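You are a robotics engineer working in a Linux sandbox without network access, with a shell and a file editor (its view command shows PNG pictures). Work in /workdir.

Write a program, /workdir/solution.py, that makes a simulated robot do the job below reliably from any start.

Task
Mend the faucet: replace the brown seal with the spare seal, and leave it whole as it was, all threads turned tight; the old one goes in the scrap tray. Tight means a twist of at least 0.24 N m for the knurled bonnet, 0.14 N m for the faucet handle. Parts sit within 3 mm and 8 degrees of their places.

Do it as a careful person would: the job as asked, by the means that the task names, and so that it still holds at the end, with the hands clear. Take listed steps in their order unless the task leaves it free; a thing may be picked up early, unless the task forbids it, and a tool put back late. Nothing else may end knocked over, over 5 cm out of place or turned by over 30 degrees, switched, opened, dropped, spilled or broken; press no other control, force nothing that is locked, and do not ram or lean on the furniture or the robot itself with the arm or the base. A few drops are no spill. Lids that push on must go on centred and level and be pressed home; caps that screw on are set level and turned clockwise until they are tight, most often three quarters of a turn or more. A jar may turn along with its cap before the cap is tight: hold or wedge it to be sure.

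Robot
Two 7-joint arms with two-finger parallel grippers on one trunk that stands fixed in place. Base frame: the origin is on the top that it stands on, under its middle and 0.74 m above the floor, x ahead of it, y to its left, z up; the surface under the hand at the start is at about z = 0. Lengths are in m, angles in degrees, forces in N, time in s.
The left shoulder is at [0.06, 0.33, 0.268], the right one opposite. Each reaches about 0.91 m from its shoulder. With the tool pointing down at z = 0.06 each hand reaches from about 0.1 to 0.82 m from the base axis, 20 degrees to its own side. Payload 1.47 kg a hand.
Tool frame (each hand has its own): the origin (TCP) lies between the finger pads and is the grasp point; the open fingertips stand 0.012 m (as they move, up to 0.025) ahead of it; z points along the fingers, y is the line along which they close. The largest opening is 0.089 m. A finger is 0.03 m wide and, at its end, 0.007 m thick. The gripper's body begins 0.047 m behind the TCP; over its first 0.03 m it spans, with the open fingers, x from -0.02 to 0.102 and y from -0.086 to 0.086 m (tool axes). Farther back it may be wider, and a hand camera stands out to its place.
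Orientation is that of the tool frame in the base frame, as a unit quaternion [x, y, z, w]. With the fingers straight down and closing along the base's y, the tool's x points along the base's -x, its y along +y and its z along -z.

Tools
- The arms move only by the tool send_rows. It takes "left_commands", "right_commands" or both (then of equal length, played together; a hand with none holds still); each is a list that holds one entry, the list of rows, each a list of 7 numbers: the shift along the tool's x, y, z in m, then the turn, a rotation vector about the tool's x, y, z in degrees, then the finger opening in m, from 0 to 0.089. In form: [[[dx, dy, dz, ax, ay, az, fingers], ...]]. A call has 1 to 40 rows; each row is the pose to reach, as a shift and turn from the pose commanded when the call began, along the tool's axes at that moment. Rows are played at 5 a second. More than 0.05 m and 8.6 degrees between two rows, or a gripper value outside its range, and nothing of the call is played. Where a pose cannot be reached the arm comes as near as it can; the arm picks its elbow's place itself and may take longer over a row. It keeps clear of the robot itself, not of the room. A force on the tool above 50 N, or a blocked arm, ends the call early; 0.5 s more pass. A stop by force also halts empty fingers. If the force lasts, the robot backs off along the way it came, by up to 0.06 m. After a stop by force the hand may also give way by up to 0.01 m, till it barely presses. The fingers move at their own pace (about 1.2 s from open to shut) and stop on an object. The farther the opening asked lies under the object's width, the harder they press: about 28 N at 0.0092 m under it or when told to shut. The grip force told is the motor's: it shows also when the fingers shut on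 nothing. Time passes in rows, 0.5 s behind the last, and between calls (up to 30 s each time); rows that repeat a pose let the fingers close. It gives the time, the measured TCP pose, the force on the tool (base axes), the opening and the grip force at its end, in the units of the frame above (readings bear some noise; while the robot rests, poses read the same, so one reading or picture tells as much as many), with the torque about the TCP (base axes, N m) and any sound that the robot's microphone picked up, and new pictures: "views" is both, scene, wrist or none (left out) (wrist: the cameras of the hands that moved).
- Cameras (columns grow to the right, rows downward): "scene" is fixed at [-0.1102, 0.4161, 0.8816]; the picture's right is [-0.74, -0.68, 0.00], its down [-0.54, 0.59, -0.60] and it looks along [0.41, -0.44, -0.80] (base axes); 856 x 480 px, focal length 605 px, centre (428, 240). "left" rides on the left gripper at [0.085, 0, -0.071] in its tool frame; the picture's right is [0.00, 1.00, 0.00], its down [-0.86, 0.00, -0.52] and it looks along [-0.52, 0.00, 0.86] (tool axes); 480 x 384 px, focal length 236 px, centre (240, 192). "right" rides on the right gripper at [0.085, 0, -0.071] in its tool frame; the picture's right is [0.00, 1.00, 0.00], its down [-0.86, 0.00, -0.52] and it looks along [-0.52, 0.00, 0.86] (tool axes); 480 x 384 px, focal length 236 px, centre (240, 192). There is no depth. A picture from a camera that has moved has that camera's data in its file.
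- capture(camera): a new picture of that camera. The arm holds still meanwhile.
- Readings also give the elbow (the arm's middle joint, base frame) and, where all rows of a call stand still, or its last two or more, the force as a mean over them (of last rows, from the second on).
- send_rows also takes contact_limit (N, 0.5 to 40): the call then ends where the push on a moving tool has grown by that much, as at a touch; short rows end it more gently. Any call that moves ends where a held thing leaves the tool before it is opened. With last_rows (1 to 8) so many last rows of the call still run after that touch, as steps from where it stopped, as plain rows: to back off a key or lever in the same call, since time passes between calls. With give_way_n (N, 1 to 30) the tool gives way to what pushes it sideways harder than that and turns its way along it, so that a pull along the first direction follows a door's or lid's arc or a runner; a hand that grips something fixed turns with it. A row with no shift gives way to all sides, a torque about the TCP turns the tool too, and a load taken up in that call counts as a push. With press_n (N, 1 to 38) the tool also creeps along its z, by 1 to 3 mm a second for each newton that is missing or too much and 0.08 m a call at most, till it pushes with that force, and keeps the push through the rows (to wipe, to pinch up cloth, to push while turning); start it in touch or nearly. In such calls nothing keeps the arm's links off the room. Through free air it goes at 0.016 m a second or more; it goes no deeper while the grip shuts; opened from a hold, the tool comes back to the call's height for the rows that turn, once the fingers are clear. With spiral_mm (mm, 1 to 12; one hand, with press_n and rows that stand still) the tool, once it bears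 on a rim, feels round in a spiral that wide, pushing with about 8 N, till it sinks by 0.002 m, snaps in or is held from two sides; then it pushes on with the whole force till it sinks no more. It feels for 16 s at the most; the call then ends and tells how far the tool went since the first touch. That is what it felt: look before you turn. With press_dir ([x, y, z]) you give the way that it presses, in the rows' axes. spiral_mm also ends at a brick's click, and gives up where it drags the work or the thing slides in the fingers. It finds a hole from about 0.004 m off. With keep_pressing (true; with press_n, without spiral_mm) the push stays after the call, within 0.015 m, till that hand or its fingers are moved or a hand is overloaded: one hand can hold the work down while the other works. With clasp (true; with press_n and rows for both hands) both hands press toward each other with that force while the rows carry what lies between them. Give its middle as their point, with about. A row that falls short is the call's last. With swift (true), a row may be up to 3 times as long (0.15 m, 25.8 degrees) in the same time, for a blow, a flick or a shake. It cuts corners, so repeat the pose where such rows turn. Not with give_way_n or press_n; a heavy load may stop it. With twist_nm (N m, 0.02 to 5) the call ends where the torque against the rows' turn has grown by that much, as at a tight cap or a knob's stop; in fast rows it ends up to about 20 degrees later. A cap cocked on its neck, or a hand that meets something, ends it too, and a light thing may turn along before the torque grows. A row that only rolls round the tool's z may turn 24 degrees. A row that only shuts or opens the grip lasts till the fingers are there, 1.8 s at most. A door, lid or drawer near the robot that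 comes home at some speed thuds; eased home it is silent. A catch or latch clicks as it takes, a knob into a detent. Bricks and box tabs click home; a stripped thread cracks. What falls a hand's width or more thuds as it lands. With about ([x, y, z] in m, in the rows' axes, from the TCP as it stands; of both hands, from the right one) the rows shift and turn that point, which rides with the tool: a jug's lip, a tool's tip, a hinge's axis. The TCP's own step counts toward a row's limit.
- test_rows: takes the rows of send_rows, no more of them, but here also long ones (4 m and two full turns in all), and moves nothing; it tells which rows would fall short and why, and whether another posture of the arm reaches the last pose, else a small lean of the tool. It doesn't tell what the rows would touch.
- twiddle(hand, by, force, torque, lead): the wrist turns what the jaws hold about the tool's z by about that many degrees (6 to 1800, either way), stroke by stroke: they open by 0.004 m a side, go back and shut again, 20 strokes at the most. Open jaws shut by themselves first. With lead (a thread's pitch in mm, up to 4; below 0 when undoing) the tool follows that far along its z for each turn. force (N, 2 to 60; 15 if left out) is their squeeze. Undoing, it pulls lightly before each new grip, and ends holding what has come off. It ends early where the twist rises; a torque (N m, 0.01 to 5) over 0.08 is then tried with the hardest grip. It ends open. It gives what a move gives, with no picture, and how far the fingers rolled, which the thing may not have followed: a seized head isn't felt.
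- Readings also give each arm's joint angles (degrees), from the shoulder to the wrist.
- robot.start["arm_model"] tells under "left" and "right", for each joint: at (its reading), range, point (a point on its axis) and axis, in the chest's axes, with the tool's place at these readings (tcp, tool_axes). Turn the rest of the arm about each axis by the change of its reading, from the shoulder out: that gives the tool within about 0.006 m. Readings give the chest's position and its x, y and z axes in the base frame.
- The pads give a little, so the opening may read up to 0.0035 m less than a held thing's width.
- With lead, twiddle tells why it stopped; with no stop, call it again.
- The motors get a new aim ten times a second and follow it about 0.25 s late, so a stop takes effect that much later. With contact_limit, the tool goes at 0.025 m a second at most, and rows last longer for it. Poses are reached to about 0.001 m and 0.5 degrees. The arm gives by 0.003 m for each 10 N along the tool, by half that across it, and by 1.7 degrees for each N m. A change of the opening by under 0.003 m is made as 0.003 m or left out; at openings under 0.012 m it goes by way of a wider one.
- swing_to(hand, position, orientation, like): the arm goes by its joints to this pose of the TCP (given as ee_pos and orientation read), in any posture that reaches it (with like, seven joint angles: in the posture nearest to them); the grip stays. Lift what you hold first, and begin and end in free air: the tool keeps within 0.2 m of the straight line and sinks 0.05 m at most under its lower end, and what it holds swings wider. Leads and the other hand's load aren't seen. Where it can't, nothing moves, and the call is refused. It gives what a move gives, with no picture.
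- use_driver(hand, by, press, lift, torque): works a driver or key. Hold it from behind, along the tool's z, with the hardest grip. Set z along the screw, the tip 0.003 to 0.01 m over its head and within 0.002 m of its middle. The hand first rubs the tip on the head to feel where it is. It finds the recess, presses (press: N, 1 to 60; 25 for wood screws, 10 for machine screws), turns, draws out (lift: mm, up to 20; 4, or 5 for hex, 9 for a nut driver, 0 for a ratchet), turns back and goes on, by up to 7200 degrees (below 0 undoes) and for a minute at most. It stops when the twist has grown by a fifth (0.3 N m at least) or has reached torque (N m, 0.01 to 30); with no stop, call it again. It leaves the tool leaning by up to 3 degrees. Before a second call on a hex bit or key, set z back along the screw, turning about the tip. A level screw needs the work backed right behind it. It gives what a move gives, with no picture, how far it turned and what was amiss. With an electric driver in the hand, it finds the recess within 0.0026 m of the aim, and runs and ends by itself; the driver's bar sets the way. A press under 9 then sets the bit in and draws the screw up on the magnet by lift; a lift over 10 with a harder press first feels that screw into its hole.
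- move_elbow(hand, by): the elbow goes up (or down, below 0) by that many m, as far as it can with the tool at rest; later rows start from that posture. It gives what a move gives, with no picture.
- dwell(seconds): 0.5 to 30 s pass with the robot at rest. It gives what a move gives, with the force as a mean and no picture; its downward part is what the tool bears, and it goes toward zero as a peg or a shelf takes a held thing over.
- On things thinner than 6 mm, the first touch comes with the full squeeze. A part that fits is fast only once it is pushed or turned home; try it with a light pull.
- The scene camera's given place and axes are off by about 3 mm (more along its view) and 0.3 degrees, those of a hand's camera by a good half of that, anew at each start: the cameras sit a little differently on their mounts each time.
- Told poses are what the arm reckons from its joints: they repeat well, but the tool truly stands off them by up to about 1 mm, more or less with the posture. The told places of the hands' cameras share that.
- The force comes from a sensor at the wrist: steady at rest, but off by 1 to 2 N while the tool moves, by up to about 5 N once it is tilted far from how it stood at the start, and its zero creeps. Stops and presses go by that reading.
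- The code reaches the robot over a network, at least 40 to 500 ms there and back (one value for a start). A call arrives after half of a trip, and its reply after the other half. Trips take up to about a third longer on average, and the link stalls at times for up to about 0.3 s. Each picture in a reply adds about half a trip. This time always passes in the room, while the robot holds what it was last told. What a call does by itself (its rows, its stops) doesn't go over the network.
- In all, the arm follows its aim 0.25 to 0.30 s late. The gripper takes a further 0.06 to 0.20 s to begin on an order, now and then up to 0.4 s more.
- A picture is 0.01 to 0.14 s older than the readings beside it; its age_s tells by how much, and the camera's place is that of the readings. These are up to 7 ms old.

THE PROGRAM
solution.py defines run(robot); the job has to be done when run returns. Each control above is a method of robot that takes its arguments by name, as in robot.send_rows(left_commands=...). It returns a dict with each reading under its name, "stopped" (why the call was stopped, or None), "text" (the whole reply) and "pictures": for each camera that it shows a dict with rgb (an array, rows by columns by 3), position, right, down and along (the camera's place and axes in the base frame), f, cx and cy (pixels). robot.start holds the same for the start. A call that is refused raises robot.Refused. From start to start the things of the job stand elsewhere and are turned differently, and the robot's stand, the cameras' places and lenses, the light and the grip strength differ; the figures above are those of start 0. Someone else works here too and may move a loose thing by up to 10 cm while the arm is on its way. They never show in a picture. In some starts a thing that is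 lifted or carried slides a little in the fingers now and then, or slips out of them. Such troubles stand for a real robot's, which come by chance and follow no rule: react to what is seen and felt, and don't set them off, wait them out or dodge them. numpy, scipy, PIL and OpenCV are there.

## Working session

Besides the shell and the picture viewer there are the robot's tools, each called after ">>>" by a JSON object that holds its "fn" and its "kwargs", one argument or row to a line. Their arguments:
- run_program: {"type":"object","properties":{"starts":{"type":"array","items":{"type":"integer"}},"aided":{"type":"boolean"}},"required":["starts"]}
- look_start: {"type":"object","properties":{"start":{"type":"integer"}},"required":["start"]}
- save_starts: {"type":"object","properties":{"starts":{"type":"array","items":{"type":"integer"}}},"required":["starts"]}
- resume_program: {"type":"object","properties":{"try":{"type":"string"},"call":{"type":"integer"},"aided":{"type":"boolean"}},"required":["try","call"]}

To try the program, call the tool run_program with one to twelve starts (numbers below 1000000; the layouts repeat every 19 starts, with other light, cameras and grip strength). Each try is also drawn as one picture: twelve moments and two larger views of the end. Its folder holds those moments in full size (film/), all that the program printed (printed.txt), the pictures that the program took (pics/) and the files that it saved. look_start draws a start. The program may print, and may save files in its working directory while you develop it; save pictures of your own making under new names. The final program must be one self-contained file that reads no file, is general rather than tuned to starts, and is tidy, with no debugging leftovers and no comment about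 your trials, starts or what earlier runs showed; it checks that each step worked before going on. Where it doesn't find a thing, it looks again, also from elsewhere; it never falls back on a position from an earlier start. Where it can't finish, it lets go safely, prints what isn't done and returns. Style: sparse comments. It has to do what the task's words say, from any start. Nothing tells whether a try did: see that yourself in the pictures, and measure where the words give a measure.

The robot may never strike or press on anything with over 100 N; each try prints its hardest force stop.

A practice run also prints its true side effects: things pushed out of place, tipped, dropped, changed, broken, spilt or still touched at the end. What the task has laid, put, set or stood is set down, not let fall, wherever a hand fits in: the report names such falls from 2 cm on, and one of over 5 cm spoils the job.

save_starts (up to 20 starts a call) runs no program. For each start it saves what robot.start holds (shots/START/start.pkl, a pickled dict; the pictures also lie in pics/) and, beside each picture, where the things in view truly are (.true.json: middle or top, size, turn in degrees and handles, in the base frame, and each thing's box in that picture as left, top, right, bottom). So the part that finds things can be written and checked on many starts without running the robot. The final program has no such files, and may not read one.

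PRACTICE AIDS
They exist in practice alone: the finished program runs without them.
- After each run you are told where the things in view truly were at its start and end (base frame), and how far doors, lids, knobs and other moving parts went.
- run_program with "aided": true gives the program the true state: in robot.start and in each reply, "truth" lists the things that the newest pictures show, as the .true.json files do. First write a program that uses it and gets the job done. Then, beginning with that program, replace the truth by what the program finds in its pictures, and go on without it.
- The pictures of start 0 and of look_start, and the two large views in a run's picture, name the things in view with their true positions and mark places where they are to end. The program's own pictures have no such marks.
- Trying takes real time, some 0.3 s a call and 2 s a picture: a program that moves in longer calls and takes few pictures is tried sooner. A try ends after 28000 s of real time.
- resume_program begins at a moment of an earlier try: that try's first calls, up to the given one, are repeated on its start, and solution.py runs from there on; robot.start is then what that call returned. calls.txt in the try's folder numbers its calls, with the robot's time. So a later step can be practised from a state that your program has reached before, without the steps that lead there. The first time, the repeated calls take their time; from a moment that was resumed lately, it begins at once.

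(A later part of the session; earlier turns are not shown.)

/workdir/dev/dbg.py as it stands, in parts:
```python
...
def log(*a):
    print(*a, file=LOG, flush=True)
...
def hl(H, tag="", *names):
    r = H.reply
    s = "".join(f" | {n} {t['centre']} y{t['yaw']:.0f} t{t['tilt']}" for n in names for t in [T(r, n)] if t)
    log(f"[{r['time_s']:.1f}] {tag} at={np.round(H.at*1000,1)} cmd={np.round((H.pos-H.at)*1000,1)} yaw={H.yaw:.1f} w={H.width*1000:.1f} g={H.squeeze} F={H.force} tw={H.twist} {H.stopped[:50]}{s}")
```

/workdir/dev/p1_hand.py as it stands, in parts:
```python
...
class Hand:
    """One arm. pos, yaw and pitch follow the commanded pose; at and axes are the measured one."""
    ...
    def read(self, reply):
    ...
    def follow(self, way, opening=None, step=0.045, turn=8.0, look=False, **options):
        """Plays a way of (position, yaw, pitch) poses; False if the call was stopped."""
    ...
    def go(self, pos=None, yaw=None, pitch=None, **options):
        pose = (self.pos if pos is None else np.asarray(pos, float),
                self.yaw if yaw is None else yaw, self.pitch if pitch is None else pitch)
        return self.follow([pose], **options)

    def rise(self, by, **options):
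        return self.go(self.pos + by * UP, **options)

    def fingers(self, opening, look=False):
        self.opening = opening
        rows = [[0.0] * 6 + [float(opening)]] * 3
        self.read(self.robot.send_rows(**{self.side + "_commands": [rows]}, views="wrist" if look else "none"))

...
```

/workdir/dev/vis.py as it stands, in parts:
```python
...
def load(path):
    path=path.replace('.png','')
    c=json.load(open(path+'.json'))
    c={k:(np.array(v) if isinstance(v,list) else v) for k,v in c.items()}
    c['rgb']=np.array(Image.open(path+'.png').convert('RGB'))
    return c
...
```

```bash
cd /workdir; ls; ls dev runs | head -80; cat dev/p0_head.py dev/p1_hand.py dev/dbg.py
```

```text
dev
pics
runs
shots
solution.py
start0
dev:
crop.py
dbg.py
lib.py
mont.py
p0_head.py
p1_hand.py
vis.py

runs:
002_start1
003_start0
004_start0
005_start0
006_start0
007_start0
008_start0
009_start0
010_start0
011_start0
012_start0
013_start0
014_start0
016_start0
016_start114
016_start133
016_start152
016_start171
016_start19
016_start190
016_start209
016_start38
016_start57
016_start76
016_start95
017_start11
018_start19
import cv2
import numpy as np
from scipy.spatial.transform import Rotation

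UP = np.array([0.0, 0.0, 1.0])
OPEN = 0.089


def tool_axes(yaw, pitch=0.0):
    """Fingers down, turned by yaw; a positive pitch raises the camera's side."""
    turn = Rotation.from_euler("z", yaw, degrees=True).as_matrix()
    lean = Rotation.from_euler("y", pitch, degrees=True).as_matrix()
    return turn @ np.diag([-1.0, 1.0, -1.0]) @ lean


def tip_reach(opening):
    """How far the fingertips stand ahead of the TCP."""
    return float(np.interp(opening, [0.0, 0.023, 0.035, 0.045, 0.06, 0.089],
                           [0.025, 0.0253, 0.0246, 0.0236, 0.0214, 0.0124]))


class Hand:
    """One arm. pos, yaw and pitch follow the commanded pose; at and axes are the measured one."""

    def __init__(self, robot, side):
        self.robot, self.side = robot, side
        model = robot.start["arm_model"][side]
        self.roll_sign = np.sign(model["axis"][6][2]) * -np.sign(model["tool_axes"][2][2])
        self.read(robot.start)
        self.opening = min(self.width, OPEN)
        self.adopt()

    def read(self, reply):
        side = self.side
        self.reply = reply
        self.at = np.array(reply[side + "_ee_pos"], float)
        self.axes = Rotation.from_quat(reply[side + "_orientation"]).as_matrix()
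        self.width = reply[side + "_width"]
        self.squeeze = reply[side + "_gripper_force"]
        self.force = np.array(reply[side + "_wrist_force"], float)
        self.twist = reply[side + "_ft_torque"][2]
        self.joints = reply[side + "_joint angles"]
        self.stopped = reply["stopped"] or ""
        self.picture = reply["pictures"].get(side)

    def adopt(self):
        """Takes the measured pose as the commanded one."""
        self.pos, self.frame = self.at.copy(), self.axes.copy()
        yaw = np.degrees(np.arctan2(-self.axes[0, 1], self.axes[1, 1]))
        wound = self.roll_sign * (self.joints[6] + 135)
        self.yaw = yaw + 360 * round((wound - yaw) / 360)
        self.pitch = np.degrees(np.arctan2(self.axes[2, 0], -self.axes[2, 2]))

    def row(self, pos, yaw, pitch, opening):
        turn = Rotation.from_matrix(self.frame.T @ tool_axes(yaw, pitch)).as_rotvec(degrees=True)
        angle, wanted = np.linalg.norm(turn), self.yaw - yaw
        if abs(wanted) > 90 and turn[2] * wanted < 0:
            turn *= (angle - 360) / angle
        return [float(v) for v in (*(self.frame.T @ (pos - self.pos)), *turn, opening)]

    def steps(self, way, step, turn):
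        poses = [np.r_[self.pos, self.yaw, self.pitch]]
        for pose in way:
            last, pose = poses[-1], np.r_[pose[0], pose[1], pose[2]]
            change = pose - last
            angle = np.hypot(change[3], change[4]) + 0.3
            count = int(np.ceil(max(np.linalg.norm(change[:3]) / step, angle / turn)))
            poses += [last + change * k / count for k in range(1, count + 1)]
        return poses[1:]

    def reaches(self, way):
        rows = [self.row(p[:3], p[3], p[4], self.opening) for p in self.steps(way, 0.25, 45)]
        try:
            return "short" not in self.robot.test_rows(**{self.side + "_commands": [rows]})["text"]
        except self.robot.Refused:
            return False

    def follow(self, way, opening=None, step=0.045, turn=8.0, look=False, **options):
        """Plays a way of (position, yaw, pitch) poses; False if the call was stopped."""
        if opening is not None:
            self.opening = opening
        poses = self.steps(way, step, turn)
        while poses:
            part, poses = poses[:40], poses[40:]
            rows = [self.row(p[:3], p[3], p[4], self.opening) for p in part]
            if look and not poses:
                options["views"] = "wrist"
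            start = self.pos
            self.read(self.robot.send_rows(**{self.side + "_commands": [rows]}, **options))
            end = part[-1]
            adaptive = "press_n" in options or "give_way_n" in options
            if self.stopped or adaptive or np.linalg.norm(self.at - end[:3]) > 0.012:
                along = end[:3] - start
                self.adopt()
                if "row's line" in self.stopped and len(way) == 1 and np.linalg.norm(along) > 1e-6:
                    self.pos = start + along * (along @ (self.at - start)) / (along @ along)
                if self.stopped or not adaptive:
                    return False
            else:
                self.pos, self.yaw, self.pitch = end[:3], end[3], end[4]
                self.frame = tool_axes(self.yaw, self.pitch)
        return True

    def go(self, pos=None, yaw=None, pitch=None, **options):
        pose = (self.pos if pos is None else np.asarray(pos, float),
                self.yaw if yaw is None else yaw, self.pitch if pitch is None else pitch)
        return self.follow([pose], **options)

    def rise(self, by, **options):
        return self.go(self.pos + by * UP, **options)

    def fingers(self, opening, look=False):
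        self.opening = opening
        rows = [[0.0] * 6 + [float(opening)]] * 3
        self.read(self.robot.send_rows(**{self.side + "_commands": [rows]}, views="wrist" if look else "none"))

    def look(self):
        self.picture = self.robot.capture(camera=self.side)["pictures"][self.side]
        return self.picture


LOG = open("log.txt", "w")
def log(*a):
    print(*a, file=LOG, flush=True)
def T(r, n):
    for t in r.get("truth") or []:
        if n in t["name"]: return t
def hl(H, tag="", *names):
    r = H.reply
    s = "".join(f" | {n} {t['centre']} y{t['yaw']:.0f} t{t['tilt']}" for n in names for t in [T(r, n)] if t)
    log(f"[{r['time_s']:.1f}] {tag} at={np.round(H.at*1000,1)} cmd={np.round((H.pos-H.at)*1000,1)} yaw={H.yaw:.1f} w={H.width*1000:.1f} g={H.squeeze} F={H.force} tw={H.twist} {H.stopped[:50]}{s}")
```

```bash
cd /workdir; cat dev/vis.py dev/mont.py dev/crop.py; tail -80 solution.py
```

```text
import json, numpy as np, cv2
from PIL import Image
def load(path):
    path=path.replace('.png','')
    c=json.load(open(path+'.json'))
    c={k:(np.array(v) if isinstance(v,list) else v) for k,v in c.items()}
    c['rgb']=np.array(Image.open(path+'.png').convert('RGB'))
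    return c
def proj(c,P):
    d=np.asarray(P,float)-c['position']
    z=d@c['along']
    return np.stack([c['cx']+c['f']*(d@c['right'])/z, c['cy']+c['f']*(d@c['down'])/z],-1)
def ortho(c,cx,cy,w,h,z,res):
    xs=cx+h/2-np.arange(int(h/res))*res; ys=cy+w/2-np.arange(int(w/res))*res
    X,Y=np.meshgrid(xs,ys,indexing='ij')
    uv=proj(c,np.stack([X,Y,np.full_like(X,z)],-1)).astype(np.float32)
    return cv2.remap(c['rgb'],uv[...,0]-.5,uv[...,1]-.5,cv2.INTER_CUBIC),xs,ys
import sys,glob
from PIL import Image, ImageDraw
out=sys.argv[1]; cols=int(sys.argv[2]); sc=float(sys.argv[3]); fs=sys.argv[4:]
ims=[Image.open(f).convert('RGB') for f in fs]
ims=[i.resize((int(i.width*sc),int(i.height*sc)),Image.LANCZOS) for i in ims]
w=max(i.width for i in ims);h=max(i.height for i in ims)
M=Image.new('RGB',(w*cols,h*((len(ims)+cols-1)//cols)))
for k,i in enumerate(ims):
    ImageDraw.Draw(i).text((3,3),'/'.join(fs[k].split('/')[-3::2]),fill=(0,255,0))
    M.paste(i,((k%cols)*w,(k//cols)*h))
M.save(out)
import sys
from PIL import Image, ImageDraw
out=sys.argv[1]; cols=int(sys.argv[2]); sc=float(sys.argv[3]); box=tuple(map(int,sys.argv[4].split(','))); fs=sys.argv[5:]
ims=[Image.open(f).convert('RGB').crop(box) for f in fs]
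ims=[i.resize((int(i.width*sc),int(i.height*sc)),Image.LANCZOS) for i in ims]
w,h=ims[0].size
M=Image.new('RGB',(w*cols,h*((len(ims)+cols-1)//cols)))
for k,i in enumerate(ims):
    ImageDraw.Draw(i).text((3,3),'/'.join(fs[k].split('/')[-3::2]),fill=(0,255,0))
    M.paste(i,((k%cols)*w,(k//cols)*h))
M.save(out)
                along = end[:3] - start
                self.adopt()
                if "row's line" in self.stopped and len(way) == 1 and np.linalg.norm(along) > 1e-6:
                    self.pos = start + along * (along @ (self.at - start)) / (along @ along)
                if self.stopped or not adaptive:
                    return False
            else:
                self.pos, self.yaw, self.pitch = end[:3], end[3], end[4]
                self.frame = tool_axes(self.yaw, self.pitch)
        return True

    def go(self, pos=None, yaw=None, pitch=None, **options):
        pose = (self.pos if pos is None else np.asarray(pos, float),
                self.yaw if yaw is None else yaw, self.pitch if pitch is None else pitch)
        return self.follow([pose], **options)

    def rise(self, by, **options):
        return self.go(self.pos + by * UP, **options)

    def fingers(self, opening, look=False):
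        self.opening = opening
        rows = [[0.0] * 6 + [float(opening)]] * 3
        self.read(self.robot.send_rows(**{self.side + "_commands": [rows]}, views="wrist" if look else "none"))

    def look(self):
        self.picture = self.robot.capture(camera=self.side)["pictures"][self.side]
        return self.picture


LOG = open("log.txt", "w")
def log(*a):
    print(*a, file=LOG, flush=True)
def T(r, n):
    for t in r.get("truth") or []:
        if n in t["name"]: return t
def hl(H, tag="", *names):
    r = H.reply
    s = "".join(f" | {n} {t['centre']} y{t['yaw']:.0f} t{t['tilt']}" for n in names for t in [T(r, n)] if t)
    log(f"[{r['time_s']:.1f}] {tag} at={np.round(H.at*1000,1)} cmd={np.round((H.pos-H.at)*1000,1)} yaw={H.yaw:.1f} w={H.width*1000:.1f} g={H.squeeze} F={H.force} tw={H.twist} {H.stopped[:50]}{s}")

def unscrew(H, axis, z, wide, name):
    H.go([*axis, z], 0, opening=wide); 
    for k in range(14):
        H.fingers(0.0); hl(H,"grip",name)
        z0=H.at[2]
        if H.rise(0.008, step=0.003, contact_limit=4):
            hl(H,"OFF",name); return
        hl(H,"pull",name)
        H.go([*axis,z],step=0.004)
        z+=0.0008
        H.go([*axis,z],180,turn=22); hl(H,"turned",name)
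        H.fingers(wide); H.go(yaw=0,turn=22)
def screw(H, axis, wide, name):
    z=H.pos[2]
    for k in range(14):
        H.fingers(wide); H.go([*axis,z],180,turn=22); H.fingers(0.0)
        ok=H.go([*axis,z-0.0023],0,turn=12,twist_nm=0.06); hl(H,"turned",name)
        z-=0.0008
        if not ok: break
    for k in range(16):
        H.go(yaw=H.yaw-3); hl(H,"tighten",name)
        if abs(H.twist)>0.4: break
def run(robot):
    L = Hand(robot, "left"); R=Hand(robot,"right")
    log(L.yaw,R.yaw,L.roll_sign,R.roll_sign)
    R.go([0.25,-0.58,0.33],0,0)
    L.go([0.272,0.047,0.25],0,0,opening=0.055,look=True)
    L.go([0.272,0.047,0.16]); hl(L,"pre"); L.fingers(0.0); hl(L,"y-centre")
    L.go(give_way_n=1); hl(L,"gave"); L.fingers(0.05); hl(L)
    L.go(yaw=90,turn=22); hl(L,"pre"); L.fingers(0.0); hl(L,"x-centre"); L.go(give_way_n=1); hl(L,"gave"); L.fingers(0.05); hl(L)
    ax=(0.27,0.045)
    L.go([*ax,0.16],0,turn=22); L.fingers(0.0)
    for k in range(8):
        L.go(yaw=L.yaw+3); hl(L,"loosen","handle")
    L.fingers(0.045); L.go(yaw=0,turn=22)
    unscrew(L,ax,0.16,0.043,"handle")
    L.rise(0.025); hl(L,"up","handle"); 
    L.rise(-0.04,step=0.004,contact_limit=5); hl(L,"down","handle")
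    screw(L,ax,0.043,"handle")
    L.fingers(0.045); hl(L,"end","handle")
```

View /workdir/start0/pics/000_scene.png

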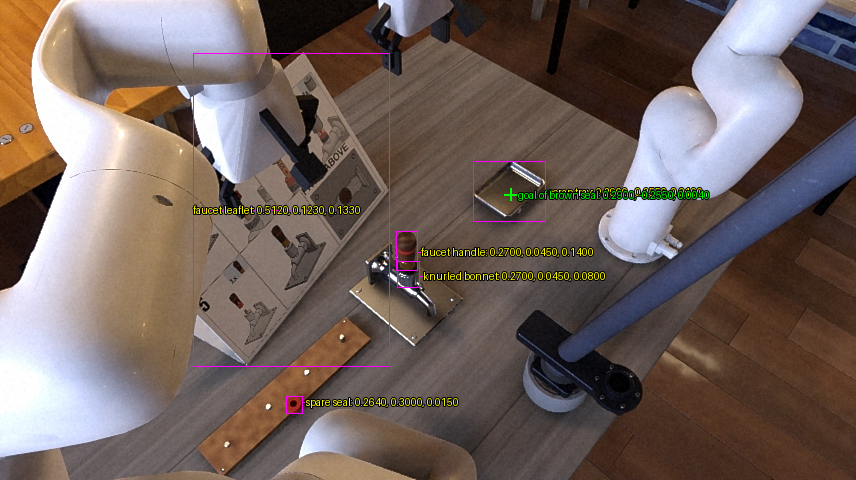

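```bash
cd /workdir; python3 - <<'E'
import json,glob,numpy as np
for s in range(19):
    T={}
    for f in glob.glob(f'shots/{s}/pics/*.true.json'):
        d=json.load(open(f))
        for t in (d if isinstance(d,list) else d.get('things',d)):
            T[t['name']]=t
    if s==0: print(T['faucet leaflet'])
    l=T['faucet leaflet']; h=T.get('faucet handle') or T.get('knurled bonnet')
    if not h: print(s,'nohandle'); continue
    c=np.array(l['centre'][:2])-h['centre'][:2]; a=np.radians(l['yaw'])
    u=np.array([np.cos(a),np.sin(a)]); v=np.array([-u[1],u[0]])
    if v[0]<0: v=-v
    p=c-v*0.0965
    print(s,np.round(p-u*.21,3),np.round(p+u*.21,3))
E
cat > dev/e1.py <<'E'

def centre(H, axis, z, wide):
    axis=np.array(axis,float)
    for yaw in (90,0,90,0):
        H.go([*axis,z],yaw,0,turn=22,opening=wide)
        H.fingers(0.0)
        side=H.axes[:2,1]
        axis=axis+side*(side@(H.at[:2]-axis)); hl(H,"centre")
        H.fingers(wide)
    log("axis",axis)
    return axis
def unscrew(H, axis, z, wide, name):
    H.go([*axis, z], 0, opening=wide)
    H.fingers(0.0); hl(H,"grip",name)
    for k in range(8):
        H.go(yaw=H.yaw+3); log("loosen",H.yaw,H.twist)
    for k in range(14):
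        z+=0.0007
        H.go([*axis,z],180,turn=22); hl(H,"turned",name)
        H.fingers(wide); H.go(yaw=0,turn=22); H.fingers(0.0)
        if H.rise(0.008, step=0.003, contact_limit=4):
            hl(H,"OFF",name); return z
        H.go([*axis,z],step=0.004)
def screw(H, axis, wide, name, top):
    z=H.at[2]
    for k in range(14):
        H.fingers(wide); H.go([*axis,z],180,turn=22); H.fingers(0.0)
        ok=H.go([*axis,z-0.0023],0,turn=12,twist_nm=0.06); hl(H,"turned",name)
        z-=0.0007
        if not ok: break
    for k in range(20):
        H.go(yaw=H.yaw-3); hl(H,"tighten",name)
        if abs(H.twist)>top: break
def probe(H, axis, z_top, z_home, name, offs, push=8):
    for off in offs:
        H.go([*H.at[:2],z_top+0.01],step=0.005,contact_limit=12); hl(H,"up")
        H.go([axis[0]+off,axis[1],z_top+0.01])
        H.go([axis[0]+off,axis[1],z_home-0.004],step=0.005,contact_limit=4); hl(H,f"DOWN {off}",name)
        if H.at[2]>z_home+0.004:
            t=H.reply["time_s"]
            H.go(press_n=push,spiral_mm=4); hl(H,"spiral",name); log(H.reply["text"][:300])
def park(H, spot, z_clear, grip, name, wide):
    H.go([*H.at[:2],z_clear],step=0.005,contact_limit=12)
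    H.follow([([*spot,z_clear],0,0),([*spot,grip+0.012],0,0)])
    H.rise(-0.02,step=0.004,contact_limit=3); hl(H,"down",name)
    H.fingers(wide); H.go([*spot,0.2],look=True); hl(H,"parked",name)
def run(robot):
    L = Hand(robot, "left"); R=Hand(robot,"right")
    R.go([0.25,-0.58,0.33],0,0)
    L.go([0.272,0.047,0.25],0,0,opening=0.055,look=True)
    ax=centre(L,(0.272,0.047),0.16,0.045)
    z=unscrew(L,ax,0.16,0.043,"handle")
    probe(L,ax,0.1755,0.164,"handle",[0.001,0.002,0.0035])
    park(L,ax+[0.05,-0.15],0.187,0.055,"handle",0.05)
    L.go([*ax,0.2],opening=0.055)
    z=unscrew(L,ax,0.098,0.048,"bonnet")
    probe(L,ax,0.1545,0.103,"bonnet",[0.001,0.002,0.0035,0.0])
    screw(L,ax,0.048,"bonnet",0.36)
    L.fingers(0.048); L.go(yaw=0,turn=22)
    unscrew(L,ax,0.098,0.048,"bonnet")
    park(L,ax+[-0.02,-0.15],0.166,0.034,"bonnet",0.05)
    L.go([*ax,0.2],opening=0.04); L.go([*ax,0.1115]); L.fingers(0.0); hl(L,"ring","white")
    probe(L,ax,0.147,0.1115,"white",[0.001,0.002,0.0035])
    park(L,ax+[-0.07,-0.15],0.158,0.0265,"white",0.04)
E
cat dev/p0_head.py dev/p1_hand.py dev/dbg.py dev/e1.py > solution.py
```

```text
{'name': 'faucet leaflet', 'centre': [0.512, 0.123, 0.133], 'size': [0.42, 0.193, 0.265], 'yaw': -77.0, 'tilt': 0, 'foot_top_z': [0.0, 0.265], 'box': [58, 125, 342, 336]}
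0 [0.101 0.261] [ 0.195 -0.148]
1 [0.192 0.138] [ 0.207 -0.282]
2 [0.257 0.265] [ 0.213 -0.153]
3 [0.187 0.136] [ 0.238 -0.281]
4 [0.105 0.15 ] [ 0.235 -0.25 ]
5 [0.24  0.248] [ 0.24  -0.172]
6 [0.229 0.187] [ 0.092 -0.21 ]
7 [0.249 0.157] [ 0.176 -0.257]
8 [0.153 0.187] [ 0.204 -0.23 ]
9 [0.276 0.31 ] [ 0.146 -0.09 ]
10 [0.223 0.342] [ 0.194 -0.077]
11 [0.166 0.282] [ 0.275 -0.124]
12 [0.192 0.272] [ 0.17  -0.148]
13 [0.22  0.288] [ 0.176 -0.13 ]
14 [0.248 0.264] [ 0.248 -0.156]
15 [0.26  0.263] [ 0.123 -0.134]
16 [0.21  0.156] [ 0.144 -0.259]
17 [0.219 0.121] [ 0.19  -0.298]
18 [0.139 0.316] [ 0.233 -0.093]
```

>>> {"fn": "run_program", "kwargs": {
  "starts": [0],
  "aided": true
}}

```text
start 0: the program crashed; ended at 6 s after 3 calls; force stops 0; side effects: none; picture: runs/019_start0/film.png
truly, at the start (base frame, m): spare seal middle [0.264, 0.3, 0.015], turned -166.0 degrees; knurled bonnet middle [0.27, 0.045, 0.08], turned -90.0 degrees; faucet handle middle [0.27, 0.045, 0.14], turned -90.0 degrees; scrap top [0.29, -0.255, 0.004], turned -90.0 degrees; faucet leaflet middle [0.512, 0.123, 0.133], turned -77.0 degrees; scrap tray middle [0.29, -0.255, 0.01], turned -90.0 degrees
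truly, at the end (base frame, m): spare seal middle [0.264, 0.3, 0.015], turned -166.0 degrees; knurled bonnet middle [0.27, 0.045, 0.08], turned -90.0 degrees; faucet handle middle [0.27, 0.045, 0.14], turned -90.0 degrees; scrap top [0.29, -0.255, 0.004], turned -90.0 degrees; faucet leaflet middle [0.512, 0.123, 0.133], turned -77.0 degrees; scrap tray middle [0.29, -0.255, 0.01], turned -90.0 degrees
Traceback (most recent call last):
  File "solution.py", line 182, in run
    ax=centre(L,(0.272,0.047),0.16,0.045)
  File "solution.py", line 136, in centre
    H.go([*axis,z],yaw,0,turn=22,opening=wide)
    ~~~~^^^^^^^^^^^^^^^^^^^^^^^^^^^^^^^^^^^^^^
  File "solution.py", line 107, in go
    return self.follow([pose], **options)
           ~~~~~~~~~~~^^^^^^^^^^^^^^^^^^^
  File "solution.py", line 89, in follow
    self.read(self.robot.send_rows(**{self.side + "_commands": [rows]}, **options))
              ~~~~~~~~~~~~~~~~~~~~^^^^^^^^^^^^^^^^^^^^^^^^^^^^^^^^^^^^^^^^^^^^^^^^
Refused: row 1 steps farther than a row can; nothing moved
```

```bash
cd /workdir; python3 - <<'E'
s=open('dev/e1.py').read()
s=s.replace("""    for yaw in (90,0,90,0):
        H.go([*axis,z],yaw,0,turn=22,opening=wide)
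""","""    for yaw in (90,0,90,0):
        H.go([*axis,z],opening=wide); H.go(yaw=yaw,turn=22)
""")
open('dev/e1.py','w').write(s)
E
cat dev/p0_head.py dev/p1_hand.py dev/dbg.py dev/e1.py > solution.py; grep -n "turn=22" solution.py
```

```text
136:        H.go([*axis,z],opening=wide); H.go(yaw=yaw,turn=22)
150:        H.go([*axis,z],180,turn=22); hl(H,"turned",name)
151:        H.fingers(wide); H.go(yaw=0,turn=22); H.fingers(0.0)
158:        H.fingers(wide); H.go([*axis,z],180,turn=22); H.fingers(0.0)
190:    L.fingers(0.048); L.go(yaw=0,turn=22)
```

>>> {"fn": "run_program", "kwargs": {
  "starts": [0],
  "aided": true
}}

```text
start 0: the program ran to its end; ended at 404 s after 221 calls; force stops 0; side effects: none; picture: runs/020_start0/film.png
truly, at the start (base frame, m): spare seal middle [0.264, 0.3, 0.015], turned -166.0 degrees; knurled bonnet middle [0.27, 0.045, 0.08], turned -90.0 degrees; faucet handle middle [0.27, 0.045, 0.14], turned -90.0 degrees; scrap top [0.29, -0.255, 0.004], turned -90.0 degrees; faucet leaflet middle [0.512, 0.123, 0.133], turned -77.0 degrees; scrap tray middle [0.29, -0.255, 0.01], turned -90.0 degrees
truly, at the end (base frame, m): white pressure ring middle [0.2, -0.105, 0.004], turned -68.0 degrees; knurled bonnet middle [0.258, -0.114, 0.018], turned 27.0 degrees; faucet handle middle [0.248, -0.054, 0.014], turned 132.0 degrees; brown seal middle [0.27, 0.045, 0.081], turned -90.0 degrees; scrap top [0.29, -0.255, 0.004], turned -90.0 degrees; scrap tray middle [0.29, -0.255, 0.01], turned -90.0 degrees; faucet leaflet middle [0.512, 0.123, 0.133], turned -77.0 degrees
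```

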